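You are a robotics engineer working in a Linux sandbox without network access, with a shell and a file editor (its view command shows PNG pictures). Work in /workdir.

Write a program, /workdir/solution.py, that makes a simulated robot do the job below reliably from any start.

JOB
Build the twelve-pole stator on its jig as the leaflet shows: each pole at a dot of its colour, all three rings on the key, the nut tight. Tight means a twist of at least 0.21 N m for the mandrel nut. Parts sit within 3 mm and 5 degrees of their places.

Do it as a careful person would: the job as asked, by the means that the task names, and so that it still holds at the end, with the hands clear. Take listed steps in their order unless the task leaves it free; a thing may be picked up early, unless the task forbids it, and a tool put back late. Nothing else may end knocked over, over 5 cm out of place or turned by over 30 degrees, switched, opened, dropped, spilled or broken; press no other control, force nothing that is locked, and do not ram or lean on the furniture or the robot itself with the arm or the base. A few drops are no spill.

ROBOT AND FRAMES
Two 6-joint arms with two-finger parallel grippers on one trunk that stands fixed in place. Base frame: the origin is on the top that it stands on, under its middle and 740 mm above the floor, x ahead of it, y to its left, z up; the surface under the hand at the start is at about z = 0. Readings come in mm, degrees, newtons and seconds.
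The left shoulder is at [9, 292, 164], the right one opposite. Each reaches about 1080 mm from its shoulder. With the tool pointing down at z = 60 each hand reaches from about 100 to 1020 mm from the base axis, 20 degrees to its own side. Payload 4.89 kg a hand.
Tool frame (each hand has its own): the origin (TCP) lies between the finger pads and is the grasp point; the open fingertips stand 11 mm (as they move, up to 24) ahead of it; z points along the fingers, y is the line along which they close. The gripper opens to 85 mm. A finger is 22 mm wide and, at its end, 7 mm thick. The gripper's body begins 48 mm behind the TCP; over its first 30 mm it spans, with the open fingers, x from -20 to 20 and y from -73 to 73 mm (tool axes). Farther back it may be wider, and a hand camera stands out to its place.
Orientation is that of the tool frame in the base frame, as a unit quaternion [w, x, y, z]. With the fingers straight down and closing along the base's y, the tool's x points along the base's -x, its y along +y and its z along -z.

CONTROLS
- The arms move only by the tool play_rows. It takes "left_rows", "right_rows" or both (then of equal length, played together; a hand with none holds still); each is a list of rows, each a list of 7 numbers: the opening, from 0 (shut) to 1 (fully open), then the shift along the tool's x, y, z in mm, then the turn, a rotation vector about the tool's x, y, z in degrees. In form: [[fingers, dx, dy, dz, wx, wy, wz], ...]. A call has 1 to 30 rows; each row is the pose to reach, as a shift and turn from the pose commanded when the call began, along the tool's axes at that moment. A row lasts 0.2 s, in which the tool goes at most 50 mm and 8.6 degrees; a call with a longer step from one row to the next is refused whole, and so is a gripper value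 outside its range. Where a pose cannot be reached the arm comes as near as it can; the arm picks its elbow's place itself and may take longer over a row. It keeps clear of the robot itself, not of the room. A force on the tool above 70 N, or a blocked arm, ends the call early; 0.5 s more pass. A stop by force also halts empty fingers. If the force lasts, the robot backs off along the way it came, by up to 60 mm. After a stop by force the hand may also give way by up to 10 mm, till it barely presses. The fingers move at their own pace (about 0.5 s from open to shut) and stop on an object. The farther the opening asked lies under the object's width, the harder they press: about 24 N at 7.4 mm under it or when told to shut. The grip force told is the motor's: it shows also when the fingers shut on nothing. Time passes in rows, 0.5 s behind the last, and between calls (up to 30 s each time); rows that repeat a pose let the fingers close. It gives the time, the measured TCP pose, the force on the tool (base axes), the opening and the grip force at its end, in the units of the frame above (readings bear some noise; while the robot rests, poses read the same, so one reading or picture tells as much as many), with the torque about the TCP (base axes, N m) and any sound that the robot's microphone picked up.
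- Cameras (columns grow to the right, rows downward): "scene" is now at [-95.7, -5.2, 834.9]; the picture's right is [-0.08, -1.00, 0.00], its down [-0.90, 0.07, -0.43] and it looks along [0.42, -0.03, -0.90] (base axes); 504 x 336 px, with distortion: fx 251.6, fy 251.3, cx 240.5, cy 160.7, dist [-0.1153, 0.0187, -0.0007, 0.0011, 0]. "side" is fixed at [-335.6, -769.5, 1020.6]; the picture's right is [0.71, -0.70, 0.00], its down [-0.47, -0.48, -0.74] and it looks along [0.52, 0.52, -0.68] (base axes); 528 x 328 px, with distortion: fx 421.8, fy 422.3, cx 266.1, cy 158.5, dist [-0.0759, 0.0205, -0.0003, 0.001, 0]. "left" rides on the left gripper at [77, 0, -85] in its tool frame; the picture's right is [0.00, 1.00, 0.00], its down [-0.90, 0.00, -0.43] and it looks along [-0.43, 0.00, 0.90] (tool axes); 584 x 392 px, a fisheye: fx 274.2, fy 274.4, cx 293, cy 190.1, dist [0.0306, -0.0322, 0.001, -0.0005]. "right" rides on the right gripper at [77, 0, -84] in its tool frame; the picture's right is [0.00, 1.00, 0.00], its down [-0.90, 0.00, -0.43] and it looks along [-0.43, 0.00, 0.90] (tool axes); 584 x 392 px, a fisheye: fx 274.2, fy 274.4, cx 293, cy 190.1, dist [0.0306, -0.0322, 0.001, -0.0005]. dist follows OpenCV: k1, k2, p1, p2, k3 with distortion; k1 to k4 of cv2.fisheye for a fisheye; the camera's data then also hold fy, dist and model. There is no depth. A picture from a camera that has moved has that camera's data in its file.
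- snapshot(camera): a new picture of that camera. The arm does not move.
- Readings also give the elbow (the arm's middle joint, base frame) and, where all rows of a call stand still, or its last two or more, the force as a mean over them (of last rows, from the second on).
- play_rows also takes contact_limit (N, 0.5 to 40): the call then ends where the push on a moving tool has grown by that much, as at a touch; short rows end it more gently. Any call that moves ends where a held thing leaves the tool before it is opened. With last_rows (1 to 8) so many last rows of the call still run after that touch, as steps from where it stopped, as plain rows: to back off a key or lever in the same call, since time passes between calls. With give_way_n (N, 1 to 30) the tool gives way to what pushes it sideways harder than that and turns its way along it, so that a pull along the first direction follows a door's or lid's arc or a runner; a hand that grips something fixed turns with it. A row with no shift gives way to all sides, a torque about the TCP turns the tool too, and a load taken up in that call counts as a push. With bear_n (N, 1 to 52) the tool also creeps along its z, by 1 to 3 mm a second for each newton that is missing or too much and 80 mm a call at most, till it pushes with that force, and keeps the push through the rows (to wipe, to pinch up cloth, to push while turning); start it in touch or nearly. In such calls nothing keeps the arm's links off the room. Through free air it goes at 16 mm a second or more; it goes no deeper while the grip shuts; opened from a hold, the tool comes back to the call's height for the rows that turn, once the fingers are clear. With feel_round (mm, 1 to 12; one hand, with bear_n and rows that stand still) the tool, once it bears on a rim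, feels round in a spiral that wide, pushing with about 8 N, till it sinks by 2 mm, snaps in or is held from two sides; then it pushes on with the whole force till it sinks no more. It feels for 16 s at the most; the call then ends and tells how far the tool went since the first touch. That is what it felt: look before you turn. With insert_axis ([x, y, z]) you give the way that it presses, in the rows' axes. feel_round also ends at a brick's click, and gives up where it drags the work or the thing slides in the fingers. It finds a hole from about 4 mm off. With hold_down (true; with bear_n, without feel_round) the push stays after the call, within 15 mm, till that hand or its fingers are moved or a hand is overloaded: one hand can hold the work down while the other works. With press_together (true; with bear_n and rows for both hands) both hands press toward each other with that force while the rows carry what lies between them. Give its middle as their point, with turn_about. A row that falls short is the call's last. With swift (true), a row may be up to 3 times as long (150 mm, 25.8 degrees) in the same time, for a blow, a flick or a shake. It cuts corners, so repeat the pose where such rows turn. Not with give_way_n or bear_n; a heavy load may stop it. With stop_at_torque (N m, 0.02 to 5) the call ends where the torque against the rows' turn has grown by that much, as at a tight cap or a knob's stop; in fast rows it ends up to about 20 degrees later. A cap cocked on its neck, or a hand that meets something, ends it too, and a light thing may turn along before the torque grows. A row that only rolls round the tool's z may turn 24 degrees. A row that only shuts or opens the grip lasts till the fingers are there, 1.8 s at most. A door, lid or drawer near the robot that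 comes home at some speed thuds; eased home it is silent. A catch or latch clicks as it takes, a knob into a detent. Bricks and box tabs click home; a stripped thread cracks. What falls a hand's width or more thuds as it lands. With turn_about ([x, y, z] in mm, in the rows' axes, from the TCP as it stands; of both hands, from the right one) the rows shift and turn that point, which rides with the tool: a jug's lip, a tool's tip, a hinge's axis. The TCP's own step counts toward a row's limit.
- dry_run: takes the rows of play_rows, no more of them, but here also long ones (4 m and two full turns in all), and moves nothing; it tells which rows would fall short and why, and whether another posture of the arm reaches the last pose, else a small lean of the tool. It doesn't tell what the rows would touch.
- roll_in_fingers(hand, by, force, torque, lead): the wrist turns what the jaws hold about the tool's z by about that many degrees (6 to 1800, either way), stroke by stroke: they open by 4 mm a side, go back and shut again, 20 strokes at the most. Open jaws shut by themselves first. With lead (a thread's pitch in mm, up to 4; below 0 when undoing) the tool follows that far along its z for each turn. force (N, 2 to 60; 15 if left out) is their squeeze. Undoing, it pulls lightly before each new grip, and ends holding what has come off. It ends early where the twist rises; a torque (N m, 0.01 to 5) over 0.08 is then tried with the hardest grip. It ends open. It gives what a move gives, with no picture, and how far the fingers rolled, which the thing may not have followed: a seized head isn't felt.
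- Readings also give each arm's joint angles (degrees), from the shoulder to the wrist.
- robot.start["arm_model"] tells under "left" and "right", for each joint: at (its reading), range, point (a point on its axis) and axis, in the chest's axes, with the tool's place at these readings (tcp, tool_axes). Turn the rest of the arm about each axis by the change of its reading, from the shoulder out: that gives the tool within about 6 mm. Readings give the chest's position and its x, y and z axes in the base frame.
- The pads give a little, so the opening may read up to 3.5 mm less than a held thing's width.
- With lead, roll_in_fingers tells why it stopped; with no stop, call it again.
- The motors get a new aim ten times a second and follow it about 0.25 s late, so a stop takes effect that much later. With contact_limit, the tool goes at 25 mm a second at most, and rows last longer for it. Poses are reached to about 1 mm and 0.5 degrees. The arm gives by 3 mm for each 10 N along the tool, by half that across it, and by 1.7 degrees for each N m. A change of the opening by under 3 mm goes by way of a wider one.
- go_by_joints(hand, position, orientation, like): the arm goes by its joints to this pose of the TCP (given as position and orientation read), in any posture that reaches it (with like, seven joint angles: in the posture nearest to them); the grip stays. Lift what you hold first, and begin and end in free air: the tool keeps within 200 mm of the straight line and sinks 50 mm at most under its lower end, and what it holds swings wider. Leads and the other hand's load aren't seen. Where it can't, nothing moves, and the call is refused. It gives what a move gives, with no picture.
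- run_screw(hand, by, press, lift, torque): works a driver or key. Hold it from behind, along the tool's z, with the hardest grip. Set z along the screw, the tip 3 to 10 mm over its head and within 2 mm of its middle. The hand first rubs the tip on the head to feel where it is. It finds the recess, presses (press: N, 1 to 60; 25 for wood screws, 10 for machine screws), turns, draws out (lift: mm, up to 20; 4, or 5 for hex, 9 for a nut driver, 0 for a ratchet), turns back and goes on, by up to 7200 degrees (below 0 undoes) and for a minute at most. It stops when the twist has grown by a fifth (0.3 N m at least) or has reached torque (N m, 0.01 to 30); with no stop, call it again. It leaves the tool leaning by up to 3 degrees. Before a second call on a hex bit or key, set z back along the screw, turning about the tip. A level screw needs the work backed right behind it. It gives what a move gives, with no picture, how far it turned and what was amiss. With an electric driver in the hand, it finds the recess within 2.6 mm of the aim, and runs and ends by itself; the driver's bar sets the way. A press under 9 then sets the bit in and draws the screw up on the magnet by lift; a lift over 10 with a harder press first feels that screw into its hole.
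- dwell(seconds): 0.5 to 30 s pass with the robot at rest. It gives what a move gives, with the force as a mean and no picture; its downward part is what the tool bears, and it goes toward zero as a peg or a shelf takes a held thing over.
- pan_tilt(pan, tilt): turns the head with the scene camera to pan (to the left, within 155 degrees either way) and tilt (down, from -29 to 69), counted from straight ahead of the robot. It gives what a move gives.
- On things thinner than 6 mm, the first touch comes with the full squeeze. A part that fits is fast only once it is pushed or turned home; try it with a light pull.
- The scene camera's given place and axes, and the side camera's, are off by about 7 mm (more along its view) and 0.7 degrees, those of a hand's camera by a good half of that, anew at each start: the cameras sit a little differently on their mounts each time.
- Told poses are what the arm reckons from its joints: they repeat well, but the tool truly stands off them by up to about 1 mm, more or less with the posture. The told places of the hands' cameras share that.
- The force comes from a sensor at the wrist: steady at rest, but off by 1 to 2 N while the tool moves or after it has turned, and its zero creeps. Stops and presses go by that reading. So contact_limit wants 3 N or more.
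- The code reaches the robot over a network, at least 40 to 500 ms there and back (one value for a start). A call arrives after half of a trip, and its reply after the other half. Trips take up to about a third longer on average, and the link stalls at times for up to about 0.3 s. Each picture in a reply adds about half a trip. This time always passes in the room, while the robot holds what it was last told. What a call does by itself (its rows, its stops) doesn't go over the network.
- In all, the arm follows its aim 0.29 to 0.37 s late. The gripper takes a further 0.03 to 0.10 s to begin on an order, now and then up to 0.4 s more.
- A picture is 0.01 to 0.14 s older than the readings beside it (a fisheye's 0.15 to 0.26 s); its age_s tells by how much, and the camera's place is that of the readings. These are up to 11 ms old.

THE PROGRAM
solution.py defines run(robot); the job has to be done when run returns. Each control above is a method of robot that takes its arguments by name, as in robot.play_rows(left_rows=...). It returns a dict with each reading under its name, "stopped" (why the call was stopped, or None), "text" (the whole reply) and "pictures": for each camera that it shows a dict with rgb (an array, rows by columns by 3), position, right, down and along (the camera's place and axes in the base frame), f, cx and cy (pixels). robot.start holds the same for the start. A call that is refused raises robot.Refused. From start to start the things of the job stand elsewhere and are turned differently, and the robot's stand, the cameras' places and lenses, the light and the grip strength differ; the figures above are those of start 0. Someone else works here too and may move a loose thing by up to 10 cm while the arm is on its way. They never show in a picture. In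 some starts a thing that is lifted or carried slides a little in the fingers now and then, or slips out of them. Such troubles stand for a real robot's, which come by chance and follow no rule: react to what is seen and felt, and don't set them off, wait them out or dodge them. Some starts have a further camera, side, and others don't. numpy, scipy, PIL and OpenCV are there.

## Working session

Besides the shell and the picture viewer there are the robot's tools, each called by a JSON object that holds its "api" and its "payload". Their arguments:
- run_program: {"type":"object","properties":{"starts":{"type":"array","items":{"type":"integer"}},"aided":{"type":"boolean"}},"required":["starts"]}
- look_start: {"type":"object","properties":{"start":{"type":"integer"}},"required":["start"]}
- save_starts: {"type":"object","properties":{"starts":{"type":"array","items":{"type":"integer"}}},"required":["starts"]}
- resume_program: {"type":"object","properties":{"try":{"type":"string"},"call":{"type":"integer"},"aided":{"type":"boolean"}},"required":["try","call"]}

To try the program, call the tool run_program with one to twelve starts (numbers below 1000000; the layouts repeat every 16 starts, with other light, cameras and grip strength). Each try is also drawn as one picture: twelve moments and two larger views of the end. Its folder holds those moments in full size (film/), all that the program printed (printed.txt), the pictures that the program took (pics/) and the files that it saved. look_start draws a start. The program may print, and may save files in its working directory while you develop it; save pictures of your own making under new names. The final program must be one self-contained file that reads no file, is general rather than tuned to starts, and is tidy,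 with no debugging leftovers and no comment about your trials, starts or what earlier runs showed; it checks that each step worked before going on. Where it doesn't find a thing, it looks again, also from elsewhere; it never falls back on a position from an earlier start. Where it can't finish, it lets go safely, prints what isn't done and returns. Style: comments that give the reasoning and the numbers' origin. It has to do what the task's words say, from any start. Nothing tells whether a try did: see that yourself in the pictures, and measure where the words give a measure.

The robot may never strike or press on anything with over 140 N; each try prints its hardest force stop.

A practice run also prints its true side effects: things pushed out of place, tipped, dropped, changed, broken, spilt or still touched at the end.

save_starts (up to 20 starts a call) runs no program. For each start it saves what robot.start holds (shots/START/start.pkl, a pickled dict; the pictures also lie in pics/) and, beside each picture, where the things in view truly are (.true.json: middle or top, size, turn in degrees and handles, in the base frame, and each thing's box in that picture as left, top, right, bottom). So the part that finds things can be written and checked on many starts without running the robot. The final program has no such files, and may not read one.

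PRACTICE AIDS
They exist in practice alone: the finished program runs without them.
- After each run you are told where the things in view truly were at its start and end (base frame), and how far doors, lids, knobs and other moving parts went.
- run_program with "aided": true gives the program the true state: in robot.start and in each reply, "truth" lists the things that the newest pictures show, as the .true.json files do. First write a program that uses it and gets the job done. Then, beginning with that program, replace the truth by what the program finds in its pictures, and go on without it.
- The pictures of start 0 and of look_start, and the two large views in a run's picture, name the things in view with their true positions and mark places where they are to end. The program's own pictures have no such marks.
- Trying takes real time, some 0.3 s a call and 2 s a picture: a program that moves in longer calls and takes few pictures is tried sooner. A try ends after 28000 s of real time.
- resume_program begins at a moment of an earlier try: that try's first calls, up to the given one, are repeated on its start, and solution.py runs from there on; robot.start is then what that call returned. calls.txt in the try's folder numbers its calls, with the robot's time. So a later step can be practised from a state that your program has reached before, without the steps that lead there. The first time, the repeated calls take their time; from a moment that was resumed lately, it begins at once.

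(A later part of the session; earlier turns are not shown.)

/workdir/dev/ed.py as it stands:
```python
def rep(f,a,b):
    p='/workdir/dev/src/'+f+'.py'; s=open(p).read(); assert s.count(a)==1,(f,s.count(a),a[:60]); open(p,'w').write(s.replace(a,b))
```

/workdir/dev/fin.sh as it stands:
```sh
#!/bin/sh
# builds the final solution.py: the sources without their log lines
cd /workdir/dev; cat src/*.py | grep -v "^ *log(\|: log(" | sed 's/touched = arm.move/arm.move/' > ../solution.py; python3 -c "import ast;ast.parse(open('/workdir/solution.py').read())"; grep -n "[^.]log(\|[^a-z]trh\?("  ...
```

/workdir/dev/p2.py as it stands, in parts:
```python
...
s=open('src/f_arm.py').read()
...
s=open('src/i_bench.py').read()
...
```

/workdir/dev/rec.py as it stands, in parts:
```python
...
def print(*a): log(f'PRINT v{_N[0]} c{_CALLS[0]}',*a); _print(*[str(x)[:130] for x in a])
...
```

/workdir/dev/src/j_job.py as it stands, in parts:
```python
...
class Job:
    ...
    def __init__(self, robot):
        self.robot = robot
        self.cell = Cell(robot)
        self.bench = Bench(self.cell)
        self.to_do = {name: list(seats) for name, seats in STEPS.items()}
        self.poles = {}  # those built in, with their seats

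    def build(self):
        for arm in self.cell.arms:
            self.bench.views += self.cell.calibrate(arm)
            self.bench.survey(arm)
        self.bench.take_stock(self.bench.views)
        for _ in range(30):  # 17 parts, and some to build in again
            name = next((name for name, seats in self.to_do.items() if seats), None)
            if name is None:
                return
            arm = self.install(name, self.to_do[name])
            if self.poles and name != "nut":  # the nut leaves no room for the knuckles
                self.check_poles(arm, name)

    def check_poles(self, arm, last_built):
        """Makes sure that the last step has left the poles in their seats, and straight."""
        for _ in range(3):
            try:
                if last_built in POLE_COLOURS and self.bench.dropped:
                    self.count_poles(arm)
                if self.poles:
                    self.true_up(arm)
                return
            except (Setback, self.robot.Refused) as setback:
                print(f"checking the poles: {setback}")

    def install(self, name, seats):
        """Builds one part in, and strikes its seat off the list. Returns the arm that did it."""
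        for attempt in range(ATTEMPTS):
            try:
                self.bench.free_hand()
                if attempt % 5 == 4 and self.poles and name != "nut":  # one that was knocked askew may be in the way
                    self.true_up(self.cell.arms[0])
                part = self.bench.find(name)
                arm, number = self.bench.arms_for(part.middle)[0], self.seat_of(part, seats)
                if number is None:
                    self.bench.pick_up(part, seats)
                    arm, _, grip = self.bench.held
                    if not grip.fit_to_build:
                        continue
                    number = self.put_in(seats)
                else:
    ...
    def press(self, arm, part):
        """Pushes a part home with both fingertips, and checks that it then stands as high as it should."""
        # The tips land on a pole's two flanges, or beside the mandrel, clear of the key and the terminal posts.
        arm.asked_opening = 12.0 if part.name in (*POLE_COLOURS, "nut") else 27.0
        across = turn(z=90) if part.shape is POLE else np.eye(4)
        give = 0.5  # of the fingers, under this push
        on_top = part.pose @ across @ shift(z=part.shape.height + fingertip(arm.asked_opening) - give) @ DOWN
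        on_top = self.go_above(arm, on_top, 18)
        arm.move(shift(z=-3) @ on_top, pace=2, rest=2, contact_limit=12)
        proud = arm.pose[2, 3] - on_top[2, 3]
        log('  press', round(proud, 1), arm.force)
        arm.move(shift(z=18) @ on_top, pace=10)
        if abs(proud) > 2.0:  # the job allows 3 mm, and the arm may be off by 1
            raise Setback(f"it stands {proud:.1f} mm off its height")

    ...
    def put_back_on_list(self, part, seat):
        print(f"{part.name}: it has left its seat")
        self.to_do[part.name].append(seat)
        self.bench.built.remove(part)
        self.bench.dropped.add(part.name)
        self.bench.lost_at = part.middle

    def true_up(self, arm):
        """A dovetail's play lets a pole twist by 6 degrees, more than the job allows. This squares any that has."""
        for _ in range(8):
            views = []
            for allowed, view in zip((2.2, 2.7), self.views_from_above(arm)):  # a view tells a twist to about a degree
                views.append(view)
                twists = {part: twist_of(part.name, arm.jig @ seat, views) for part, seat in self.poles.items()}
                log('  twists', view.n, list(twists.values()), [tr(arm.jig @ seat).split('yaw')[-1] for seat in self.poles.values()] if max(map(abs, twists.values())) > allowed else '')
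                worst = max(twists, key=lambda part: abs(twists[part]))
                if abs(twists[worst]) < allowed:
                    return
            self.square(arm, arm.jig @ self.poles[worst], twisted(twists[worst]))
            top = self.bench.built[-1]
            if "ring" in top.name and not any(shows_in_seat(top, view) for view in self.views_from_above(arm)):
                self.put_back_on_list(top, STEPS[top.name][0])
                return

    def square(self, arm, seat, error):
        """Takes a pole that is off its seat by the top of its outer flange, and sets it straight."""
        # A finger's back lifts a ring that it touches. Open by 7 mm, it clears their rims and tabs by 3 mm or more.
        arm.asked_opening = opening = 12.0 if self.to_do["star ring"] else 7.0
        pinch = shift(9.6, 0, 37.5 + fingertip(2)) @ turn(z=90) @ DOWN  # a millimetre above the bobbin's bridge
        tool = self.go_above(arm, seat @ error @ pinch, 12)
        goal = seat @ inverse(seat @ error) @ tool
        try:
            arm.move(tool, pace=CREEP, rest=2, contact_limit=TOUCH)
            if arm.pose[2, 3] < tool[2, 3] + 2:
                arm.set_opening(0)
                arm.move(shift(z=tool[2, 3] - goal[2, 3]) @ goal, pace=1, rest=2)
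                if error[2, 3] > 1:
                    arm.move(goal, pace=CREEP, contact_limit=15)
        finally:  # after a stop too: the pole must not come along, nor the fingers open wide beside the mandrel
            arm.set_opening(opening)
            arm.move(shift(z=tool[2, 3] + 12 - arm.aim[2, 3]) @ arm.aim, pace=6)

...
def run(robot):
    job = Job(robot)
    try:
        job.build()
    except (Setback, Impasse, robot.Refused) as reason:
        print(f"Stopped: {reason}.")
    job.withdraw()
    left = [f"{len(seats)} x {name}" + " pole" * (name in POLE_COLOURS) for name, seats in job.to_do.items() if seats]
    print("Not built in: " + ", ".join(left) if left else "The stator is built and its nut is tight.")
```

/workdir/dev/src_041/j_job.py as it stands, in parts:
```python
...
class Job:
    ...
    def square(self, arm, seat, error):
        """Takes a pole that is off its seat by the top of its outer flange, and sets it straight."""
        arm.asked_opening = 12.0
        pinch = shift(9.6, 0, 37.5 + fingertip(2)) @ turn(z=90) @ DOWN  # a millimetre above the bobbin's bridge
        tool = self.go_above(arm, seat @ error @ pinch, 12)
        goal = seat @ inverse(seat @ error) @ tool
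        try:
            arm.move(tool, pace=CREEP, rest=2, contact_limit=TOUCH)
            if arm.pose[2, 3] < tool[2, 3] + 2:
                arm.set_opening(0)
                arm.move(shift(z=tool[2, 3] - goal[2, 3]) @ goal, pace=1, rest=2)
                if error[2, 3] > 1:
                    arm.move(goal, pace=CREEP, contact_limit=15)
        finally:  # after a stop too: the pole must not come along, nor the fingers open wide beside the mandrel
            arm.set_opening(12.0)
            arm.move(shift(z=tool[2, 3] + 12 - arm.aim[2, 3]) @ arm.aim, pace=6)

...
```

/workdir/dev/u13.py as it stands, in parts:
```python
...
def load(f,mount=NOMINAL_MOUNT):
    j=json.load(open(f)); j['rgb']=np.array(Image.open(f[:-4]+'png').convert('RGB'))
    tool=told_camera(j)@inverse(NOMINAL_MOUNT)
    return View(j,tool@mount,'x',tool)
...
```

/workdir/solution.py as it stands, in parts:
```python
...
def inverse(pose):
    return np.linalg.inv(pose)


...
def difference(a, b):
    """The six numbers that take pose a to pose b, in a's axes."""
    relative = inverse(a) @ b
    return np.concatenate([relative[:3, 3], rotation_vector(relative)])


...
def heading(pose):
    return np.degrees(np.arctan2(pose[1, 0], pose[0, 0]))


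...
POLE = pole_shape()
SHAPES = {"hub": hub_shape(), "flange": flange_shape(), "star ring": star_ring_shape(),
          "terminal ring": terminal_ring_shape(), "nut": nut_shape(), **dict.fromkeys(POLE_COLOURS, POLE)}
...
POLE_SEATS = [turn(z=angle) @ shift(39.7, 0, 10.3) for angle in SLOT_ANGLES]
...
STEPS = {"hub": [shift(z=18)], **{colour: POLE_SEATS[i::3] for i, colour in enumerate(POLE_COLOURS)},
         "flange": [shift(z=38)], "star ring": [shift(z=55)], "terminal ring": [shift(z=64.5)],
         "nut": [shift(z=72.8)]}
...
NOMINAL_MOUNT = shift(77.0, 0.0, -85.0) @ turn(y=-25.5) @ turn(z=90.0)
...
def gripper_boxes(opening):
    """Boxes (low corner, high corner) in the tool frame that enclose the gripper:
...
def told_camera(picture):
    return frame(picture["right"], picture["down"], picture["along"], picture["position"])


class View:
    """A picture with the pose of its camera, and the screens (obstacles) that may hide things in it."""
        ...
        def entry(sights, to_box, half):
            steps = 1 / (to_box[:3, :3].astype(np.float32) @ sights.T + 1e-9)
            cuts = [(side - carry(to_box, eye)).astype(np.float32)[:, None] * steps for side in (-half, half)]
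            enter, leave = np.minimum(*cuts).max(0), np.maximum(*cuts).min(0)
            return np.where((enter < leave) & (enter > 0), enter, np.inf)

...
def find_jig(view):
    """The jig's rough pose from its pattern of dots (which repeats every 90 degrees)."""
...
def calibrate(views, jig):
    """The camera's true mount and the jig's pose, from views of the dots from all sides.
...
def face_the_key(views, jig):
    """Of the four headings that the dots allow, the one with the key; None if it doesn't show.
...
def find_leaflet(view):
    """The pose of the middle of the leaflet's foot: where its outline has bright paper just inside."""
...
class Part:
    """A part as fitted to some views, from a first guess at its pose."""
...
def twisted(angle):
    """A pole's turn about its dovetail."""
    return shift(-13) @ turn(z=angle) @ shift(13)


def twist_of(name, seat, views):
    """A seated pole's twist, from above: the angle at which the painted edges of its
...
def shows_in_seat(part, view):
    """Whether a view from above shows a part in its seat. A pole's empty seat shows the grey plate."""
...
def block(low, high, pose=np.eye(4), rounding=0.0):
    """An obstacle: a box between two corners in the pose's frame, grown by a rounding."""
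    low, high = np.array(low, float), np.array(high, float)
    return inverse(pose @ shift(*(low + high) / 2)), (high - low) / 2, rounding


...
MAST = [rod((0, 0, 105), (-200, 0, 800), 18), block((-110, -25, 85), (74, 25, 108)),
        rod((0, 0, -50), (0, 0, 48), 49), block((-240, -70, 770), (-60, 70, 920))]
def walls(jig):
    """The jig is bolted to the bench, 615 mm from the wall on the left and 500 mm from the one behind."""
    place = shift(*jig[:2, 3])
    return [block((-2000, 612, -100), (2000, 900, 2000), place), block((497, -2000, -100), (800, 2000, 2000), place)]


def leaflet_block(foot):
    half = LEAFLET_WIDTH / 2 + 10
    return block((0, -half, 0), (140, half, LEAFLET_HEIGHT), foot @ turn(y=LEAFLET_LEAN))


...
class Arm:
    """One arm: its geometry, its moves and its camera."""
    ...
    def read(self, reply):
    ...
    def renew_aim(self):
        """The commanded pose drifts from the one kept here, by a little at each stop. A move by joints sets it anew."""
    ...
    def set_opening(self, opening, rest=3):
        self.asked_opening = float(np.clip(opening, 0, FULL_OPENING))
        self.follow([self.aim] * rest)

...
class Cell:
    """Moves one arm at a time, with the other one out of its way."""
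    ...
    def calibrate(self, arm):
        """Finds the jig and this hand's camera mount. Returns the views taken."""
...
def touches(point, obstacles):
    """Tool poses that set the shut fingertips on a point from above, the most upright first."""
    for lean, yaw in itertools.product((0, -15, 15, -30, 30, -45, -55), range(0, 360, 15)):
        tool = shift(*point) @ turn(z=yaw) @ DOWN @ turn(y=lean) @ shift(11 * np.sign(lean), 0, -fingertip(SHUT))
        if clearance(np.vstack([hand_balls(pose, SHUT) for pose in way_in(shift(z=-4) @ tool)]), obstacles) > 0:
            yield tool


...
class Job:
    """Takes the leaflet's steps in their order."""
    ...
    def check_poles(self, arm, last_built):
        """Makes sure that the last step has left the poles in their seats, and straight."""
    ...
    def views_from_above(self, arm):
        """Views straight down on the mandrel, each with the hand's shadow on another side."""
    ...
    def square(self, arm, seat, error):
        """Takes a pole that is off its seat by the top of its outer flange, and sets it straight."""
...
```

```bash
cd /workdir && sh dev/fin.sh; cp solution.py dev/final_042.py; cat > /tmp/h.py <<'E'
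import sys,json,glob,pickle,base64
sys.path.insert(0,'/workdir/dev')
from final_042 import *
from PIL import Image
st=pickle.load(open('shots/155/start.pkl','rb'))
class R: start=st
cell=Cell(R); d='runs/041_start155'; out={}
for arm in cell.arms:
    told=inverse(arm.pose)@told_camera(st['pictures'][arm.hand])
    fs=sorted((f for f in glob.glob(d+f'/pics/*_{arm.hand}.json') if '/000_' not in f),key=lambda f:int(f.split('/')[-1].split('_')[0]))[:6]
    V=[]
    for f in fs:
        p=json.load(open(f)); p['rgb']=np.array(Image.open(f[:-4]+'png').convert('RGB'))
        tool=told_camera(p)@inverse(NOMINAL_MOUNT); tool[:3,3]=np.array(p['position'])-tool[:3,:3]@told[:3,3]
        V.append(View(p,tool@NOMINAL_MOUNT,arm.hand,tool,[block(*b,tool) for b in gripper_boxes(85)[:-1]]))
    mount,jig,mis=calibrate(V,find_jig(V[0])); jig=face_the_key(V,jig); print(arm.hand,mis,jig[:3,3],heading(jig)); out[arm.hand]=(mount,jig)
out['model']=st['arm_model']; out['leaf']=find_leaflet(View(st['pictures']['scene'],told_camera(st['pictures']['scene'])))
blob=base64.b64encode(pickle.dumps(out)).decode()
open('solution.py','a').write(f'''
import pickle,base64
_D=pickle.loads(base64.b64decode("{blob}"))
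def _init(self,robot):
    robot.start["arm_model"]=_D["model"]
    self.arms=[Arm(robot,"left"),Arm(robot,"right")]
    for a in self.arms: a.mount,a.jig=_D[a.hand]
    self.jig=a.jig; self.fixtures=MAST+[leaflet_block(_D["leaf"])]+walls(a.jig)
Cell.__init__=_init
class _W:
    def __init__(s,r): s._r=r; s.start=dict(r.dwell(seconds=0.5))
    def __getattr__(s,n): return getattr(s._r,n)
def run(robot):
    job=Job(_W(robot)); arm=job.cell.arms[1]; arm.renew_aim()
    for name,seats in STEPS.items():
        if name=="nut": break
        for seat in seats:
            p=Part.__new__(Part); p.name,p.shape,p.pose=name,SHAPES[name],arm.jig@seat
            job.bench.built.append(p)
            if p.shape is POLE: job.poles[p]=seat
        job.to_do[name]=[]
    top=job.bench.built[-1]
    for i,seat in enumerate(POLE_SEATS):
        job.square(arm,arm.jig@seat,twisted((0,2,-2)[i%3]))
        if i%3==2:
            v=next(job.views_from_above(arm)); f=Part(top.name,top.pose,[v],(3,3,.3,.2,.2,10))
            print(i,shows_in_seat(top,v),difference(top.pose,f.pose).round(1),[twist_of(p.name,arm.jig@s,[v]) for p,s in job.poles.items()])
    job.check_poles(arm,"terminal ring"); print(job.to_do["terminal ring"])
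''')
arm=cell.arms[1]; mount,jig=out['right']
top=Part.__new__(Part); top.name,top.shape,top.pose='terminal ring',SHAPES['terminal ring'],jig@STEPS['terminal ring'][0]
for n in ('1248','1262'):
    f=d+f'/pics/{n}_right.json'; p=json.load(open(f)); p['rgb']=np.array(Image.open(f[:-4]+'png').convert('RGB'))
    tool=told_camera(p)@inverse(NOMINAL_MOUNT); tool[:3,3]=np.array(p['position'])-tool[:3,:3]@told[:3,3]
    v=View(p,tool@mount,'right',tool,[]); g=Part(top.name,top.pose,[v],(3,3,.3,.2,.2,10)); print(n,shows_in_seat(top,v),difference(top.pose,g.pose).round(1),g.score,g.edges)
E
python3 /tmp/h.py
```

```text
left 0.048173288952796156 [ 2.74083203e+02 -2.99283063e+01  7.69701935e-03] -179.81807140980501
right 0.052962276389422414 [ 2.74662357e+02 -3.07212808e+01  1.60993422e-01] -179.86105357071918
1248 True [ 0.2  0.   0.  -0.   0.  -0.4] 0.8623179793357849 0.5921196347854719
1262 False [-1.8  0.8 -0.1 -0.  -0.  14.9] 0.268909752368927 0.1231309324460293
```

{"api": "resume_program", "payload": {"try": "041_start155", "call": 1182}}

```text
start 155: the program ran to its end; ended at 2182 s after 144 calls; force stops 0; side effects: none; picture: runs/043_start155/film.png
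truly, at the start (base frame, mm): slotted hub middle [424.0, 235.0, 10.0], turned 105.0 degrees; red pole middle [196.0, -220.0, 25.0], turned 173.0 degrees; yellow pole middle [299.0, 286.0, 25.0], turned -180.0 degrees; blue pole middle [57.0, 85.0, 21.0], turned 62.0 degrees; red pole middle [175.0, -157.0, 25.0], turned -86.0 degrees; yellow pole middle [299.0, 147.0, 25.0], turned 5.0 degrees; blue pole middle [262.0, -360.0, 21.0], turned -53.0 degrees; red pole middle [130.0, -65.0, 21.0], turned -62.0 degrees; yellow pole middle [316.0, 214.0, 25.0], turned 24.0 degrees; blue pole middle [428.0, -357.0, 21.0], turned 1.0 degrees; red pole middle [210.0, 300.0, 25.0], turned -83.0 degrees; yellow pole middle [148.0, -214.0, 25.0], turned 50.0 degrees; blue pole middle [338.0, -256.0, 21.0], turned -159.0 degrees; locking flange middle [404.0, 83.0, 9.0], turned 93.0 degrees; star ring middle [456.0, -74.0, 5.0], turned 174.0 degrees; terminal ring middle [447.0, -282.0, 9.0], turned -178.0 degrees
truly, at the end (base frame, mm): slotted hub middle [275.0, -30.0, 28.0], turned 90.0 degrees; red pole middle [265.0, 7.0, 31.0], turned 105.0 degrees; yellow pole middle [247.0, -58.0, 31.0], turned -136.0 degrees; blue pole middle [285.0, 7.0, 31.0], turned 76.0 degrees; red pole middle [237.0, -40.0, 31.0], turned -167.0 degrees; yellow pole middle [302.0, -3.0, 31.0], turned 45.0 degrees; blue pole middle [265.0, -68.0, 31.0], turned -104.0 degrees; red pole middle [285.0, -68.0, 31.0], turned -74.0 degrees; yellow pole middle [302.0, -58.0, 31.0], turned -45.0 degrees; blue pole middle [312.0, -40.0, 31.0], turned -15.0 degrees; red pole middle [312.0, -20.0, 31.0], turned 15.0 degrees; yellow pole middle [247.0, -3.0, 31.0], turned 135.0 degrees; blue pole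 middle [237.0, -20.0, 31.0], turned 164.0 degrees; locking flange middle [275.0, -30.0, 47.0], turned 90.0 degrees; star ring middle [275.0, -30.0, 60.0], turned 91.0 degrees; terminal ring middle [211.0, -131.0, 12.0], turned -127.0 degrees
2 False [ 0.9  1.4 -0.2 -0.   0.   0.7] [-1.5, 0.5, -0.5, -1.5, -1.5, 0.0, 1.5, 2.0, 0.0, -2.0, 0.5, -2.0]
5 False [ 1.5 -0.8 -0.5 -0.  -0.  13. ] [10.0, 1.5, 0.0, -1.5, 0.0, 1.0, 1.0, 1.5, 2.0, 0.5, 0.5, 5.5]
8 False [ 0.5 -0.2 -0.  -0.1  0.   9.6] [-4.5, 2.0, 0.5, -3.5, 1.0, 0.5, -0.5, 3.0, 1.0, 0.0, 0.5, -3.5]
11 False [ 0.4 -1.1 -0.2  0.   0.   9.6] [-2.0, 1.5, -1.5, -0.5, 0.5, 0.0, 0.0, -0.5, 0.5, -0.5, 1.5, -0.5]
[]
```

```bash
cd /workdir/dev && python3 - <<'E'
from ed import rep
rep('j_job','''        # A finger's back lifts a ring that it touches. Open by 7 mm, it clears their rims and tabs by 3 mm or more.
        arm.asked_opening = opening = 12.0 if self.to_do["star ring"] else 7.0
''','''        arm.asked_opening = 12.0
''')
rep('j_job','''            arm.set_opening(opening)
''','''            arm.set_opening(12.0)
''')
rep('j_job','''        self.poles = {}  # those built in, with their seats
''','''        self.poles = {}    # those built in, with their seats
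        self.askew = None  # a pole that is twisted too far, and out of the fingers' reach
''')
rep('j_job','''            if self.poles and name != "nut":  # the nut leaves no room for the knuckles
''','''            if self.poles and name != "nut":
''')
rep('j_job','''                if self.poles:
                    self.true_up(arm)
''','''                if last_built == "terminal ring":  # a hand that reached past it for a pole would lift it off the key
                    self.askew, _ = self.worst_twist(arm, (4.0, 5.0))
                elif self.poles:
                    self.true_up(arm)
''')
rep('j_job','''                if attempt % 5 == 4 and self.poles and name != "nut":  # one that was knocked askew may be in the way
                    self.true_up(self.cell.arms[0])
''','''                if attempt % 5 == 4 and self.poles and self.to_do["flange"]:
                    self.true_up(self.cell.arms[0])  # a pole that was knocked askew may be in the way
''')
s=open('src/j_job.py').read()
a=s.index('    def true_up(self, arm):'); b=s.index('    def square(')
s=s[:a]+'''    def worst_twist(self, arm, limits):
        """The pole that is twisted most, and its angle; no pole if all are within
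        the limit for so many views. One view tells a twist to about a degree."""
        views, worst, angle = [], None, 0.0
        for limit, view in zip(limits, self.views_from_above(arm)):
            views.append(view)
            twists = {part: twist_of(part.name, arm.jig @ seat, views) for part, seat in self.poles.items()}
            worst, angle = max(twists.items(), key=lambda entry: abs(entry[1]))
            if abs(angle) < limit:
                return None, angle
        return worst, angle

    def true_up(self, arm):
        """A dovetail's play lets a pole twist by 6 degrees, more than the job allows. This squares any that has."""
        for _ in range(8):
            pole, angle = self.worst_twist(arm, (2.2, 2.7))
            if pole is None:
                return
            self.square(arm, arm.jig @ self.poles[pole], twisted(angle))
            top = self.bench.built[-1]  # the fingers pass close by the star ring
            if top.name == "star ring" and not any(shows_in_seat(top, view) for view in self.views_from_above(arm)):
                self.put_back_on_list(top, STEPS[top.name][0])
                return

'''+s[b:]
open('src/j_job.py','w').write(s)
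rep('j_job','''"The stator is built and its nut is tight.")''','''"The stator is built and its nut is tight.")
    if job.askew:
        print(f"Not right: a {job.askew.name} pole is twisted by 5 degrees or more.")''')
E
cd /workdir && sh dev/fin.sh; cp solution.py dev/final_042.py; awk 'length>120' solution.py | wc -l; diff dev/final_041.py solution.py; python3 - <<'E'
s=open('/tmp/h.py').read()
a=s.index("    for i,seat in enumerate(POLE_SEATS):"); b=s.index("''')\narm=")
s=s[:a]+'''    job.check_poles(arm,"terminal ring"); print(job.askew, job.worst_twist(arm,(2.2,2.7)))\n'''+s[b:]
open('/tmp/h.py','w').write(s)
E
python3 /tmp/h.py
```

```text
0
1982c1982,1983
<         self.poles = {}  # those built in, with their seats
---
>         self.poles = {}    # those built in, with their seats
>         self.askew = None  # a pole that is twisted too far, and out of the fingers' reach
1994c1995
<             if self.poles and name != "nut":  # the nut leaves no room for the knuckles
---
>             if self.poles and name != "nut":
2003c2004,2006
<                 if self.poles:
---
>                 if last_built == "terminal ring":  # a hand that reached past it for a pole would lift it off the key
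>                     self.askew, _ = self.worst_twist(arm, (4.0, 5.0))
>                 elif self.poles:
2014,2015c2017,2018
<                 if attempt % 5 == 4 and self.poles and name != "nut":  # one that was knocked askew may be in the way
<                     self.true_up(self.cell.arms[0])
---
>                 if attempt % 5 == 4 and self.poles and self.to_do["flange"]:
>                     self.true_up(self.cell.arms[0])  # a pole that was knocked askew may be in the way
2203c2206
<         """A mishap can push a pole out of its slot. Any that has gone is put back on the list."""
---
>         """A mishap can push a pole out of its slot."""
2210,2213c2213,2232
<             print(f"{part.name}: it has left its seat")
<             self.to_do[part.name].append(self.poles.pop(part))
<             self.bench.built.remove(part)
<             self.bench.lost_at = part.middle
---
>             self.put_back_on_list(part, self.poles.pop(part))
> 
>     def put_back_on_list(self, part, seat):
>         print(f"{part.name}: it has left its seat")
>         self.to_do[part.name].append(seat)
>         self.bench.built.remove(part)
>         self.bench.dropped.add(part.name)
>         self.bench.lost_at = part.middle
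> 
>     def worst_twist(self, arm, limits):
>         """The pole that is twisted most, and its angle; no pole if all are within
>         the limit for so many views. One view tells a twist to about a degree."""
>         views, worst, angle = [], None, 0.0
>         for limit, view in zip(limits, self.views_from_above(arm)):
>             views.append(view)
>             twists = {part: twist_of(part.name, arm.jig @ seat, views) for part, seat in self.poles.items()}
>             worst, angle = max(twists.items(), key=lambda entry: abs(entry[1]))
>             if abs(angle) < limit:
>                 return None, angle
>         return worst, angle
2218,2225c2237,2244
<             views = []
<             for allowed, view in zip((2.2, 2.7), self.views_from_above(arm)):  # a view tells a twist to about a degree
<                 views.append(view)
<                 twists = {part: twist_of(part.name, arm.jig @ seat, views) for part, seat in self.poles.items()}
<                 worst = max(twists, key=lambda part: abs(twists[part]))
<                 if abs(twists[worst]) < allowed:
<                     return
<             self.square(arm, arm.jig @ self.poles[worst], twisted(twists[worst]))
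---
>             pole, angle = self.worst_twist(arm, (2.2, 2.7))
>             if pole is None:
>                 return
>             self.square(arm, arm.jig @ self.poles[pole], twisted(angle))
>             top = self.bench.built[-1]  # the fingers pass close by the star ring
>             if top.name == "star ring" and not any(shows_in_seat(top, view) for view in self.views_from_above(arm)):
>                 self.put_back_on_list(top, STEPS[top.name][0])
>                 return
2268a2288,2289
>     if job.askew:
>         print(f"Not right: a {job.askew.name} pole is twisted by 5 degrees or more.")
left 0.048173288952796156 [ 2.74083203e+02 -2.99283063e+01  7.69701935e-03] -179.81807140980501
right 0.052962276389422414 [ 2.74662357e+02 -3.07212808e+01  1.60993422e-01] -179.86105357071918
1248 True [ 0.2  0.   0.  -0.   0.  -0.4] 0.8623179793357849 0.5921196347854719
1262 False [-1.8  0.8 -0.1 -0.  -0.  14.9] 0.268909752368927 0.1231309324460293
```

{"api": "resume_program", "payload": {"try": "041_start155", "call": 1182}}

```text
start 155: the program ran to its end; ended at 1992 s after 18 calls; force stops 0; side effects: none; picture: runs/044_start155/film.png
truly, at the start (base frame, mm): slotted hub middle [424.0, 235.0, 10.0], turned 105.0 degrees; red pole middle [196.0, -220.0, 25.0], turned 173.0 degrees; yellow pole middle [299.0, 286.0, 25.0], turned -180.0 degrees; blue pole middle [57.0, 85.0, 21.0], turned 62.0 degrees; red pole middle [175.0, -157.0, 25.0], turned -86.0 degrees; yellow pole middle [299.0, 147.0, 25.0], turned 5.0 degrees; blue pole middle [262.0, -360.0, 21.0], turned -53.0 degrees; red pole middle [130.0, -65.0, 21.0], turned -62.0 degrees; yellow pole middle [316.0, 214.0, 25.0], turned 24.0 degrees; blue pole middle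 [428.0, -357.0, 21.0], turned 1.0 degrees; red pole middle [210.0, 300.0, 25.0], turned -83.0 degrees; yellow pole middle [148.0, -214.0, 25.0], turned 50.0 degrees; blue pole middle [338.0, -256.0, 21.0], turned -159.0 degrees; locking flange middle [404.0, 83.0, 9.0], turned 93.0 degrees; star ring middle [456.0, -74.0, 5.0], turned 174.0 degrees; terminal ring middle [447.0, -282.0, 9.0], turned -178.0 degrees
truly, at the end (base frame, mm): red pole middle [265.0, 8.0, 31.0], turned 103.0 degrees; yellow pole middle [247.0, -58.0, 31.0], turned -135.0 degrees; blue pole middle [285.0, 7.0, 31.0], turned 75.0 degrees; red pole middle [237.0, -40.0, 31.0], turned -167.0 degrees; yellow pole middle [302.0, -2.0, 31.0], turned 47.0 degrees; blue pole middle [265.0, -68.0, 31.0], turned -105.0 degrees; red pole middle [285.0, -68.0, 31.0], turned -74.0 degrees; yellow pole middle [302.0, -58.0, 31.0], turned -45.0 degrees; blue pole middle [312.0, -41.0, 31.0], turned -17.0 degrees; red pole middle [313.0, -20.0, 31.0], turned 15.0 degrees; yellow pole middle [247.0, -3.0, 31.0], turned 137.0 degrees; blue pole middle [237.0, -20.0, 31.0], turned 164.0 degrees; locking flange middle [275.0, -30.0, 47.0], turned 90.0 degrees; star ring middle [275.0, -30.0, 60.0], turned 90.0 degrees; terminal ring middle [275.0, -30.0, 73.0], turned 90.0 degrees; mandrel nut middle [385.0, -442.0, 12.0], turned 117.0 degrees
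None (None, -2.5)
```

```bash
cd /workdir && cp dev/final_042.py solution.py && tail -14 solution.py
```

```text
                print(f"withdrawing: {setback}")


def run(robot):
    job = Job(robot)
    try:
        job.build()
    except (Setback, Impasse, robot.Refused) as reason:
        print(f"Stopped: {reason}.")
    job.withdraw()
    left = [f"{len(seats)} x {name}" + " pole" * (name in POLE_COLOURS) for name, seats in job.to_do.items() if seats]
    print("Not built in: " + ", ".join(left) if left else "The stator is built and its nut is tight.")
    if job.askew:
        print(f"Not right: a {job.askew.name} pole is twisted by 5 degrees or more.")
```

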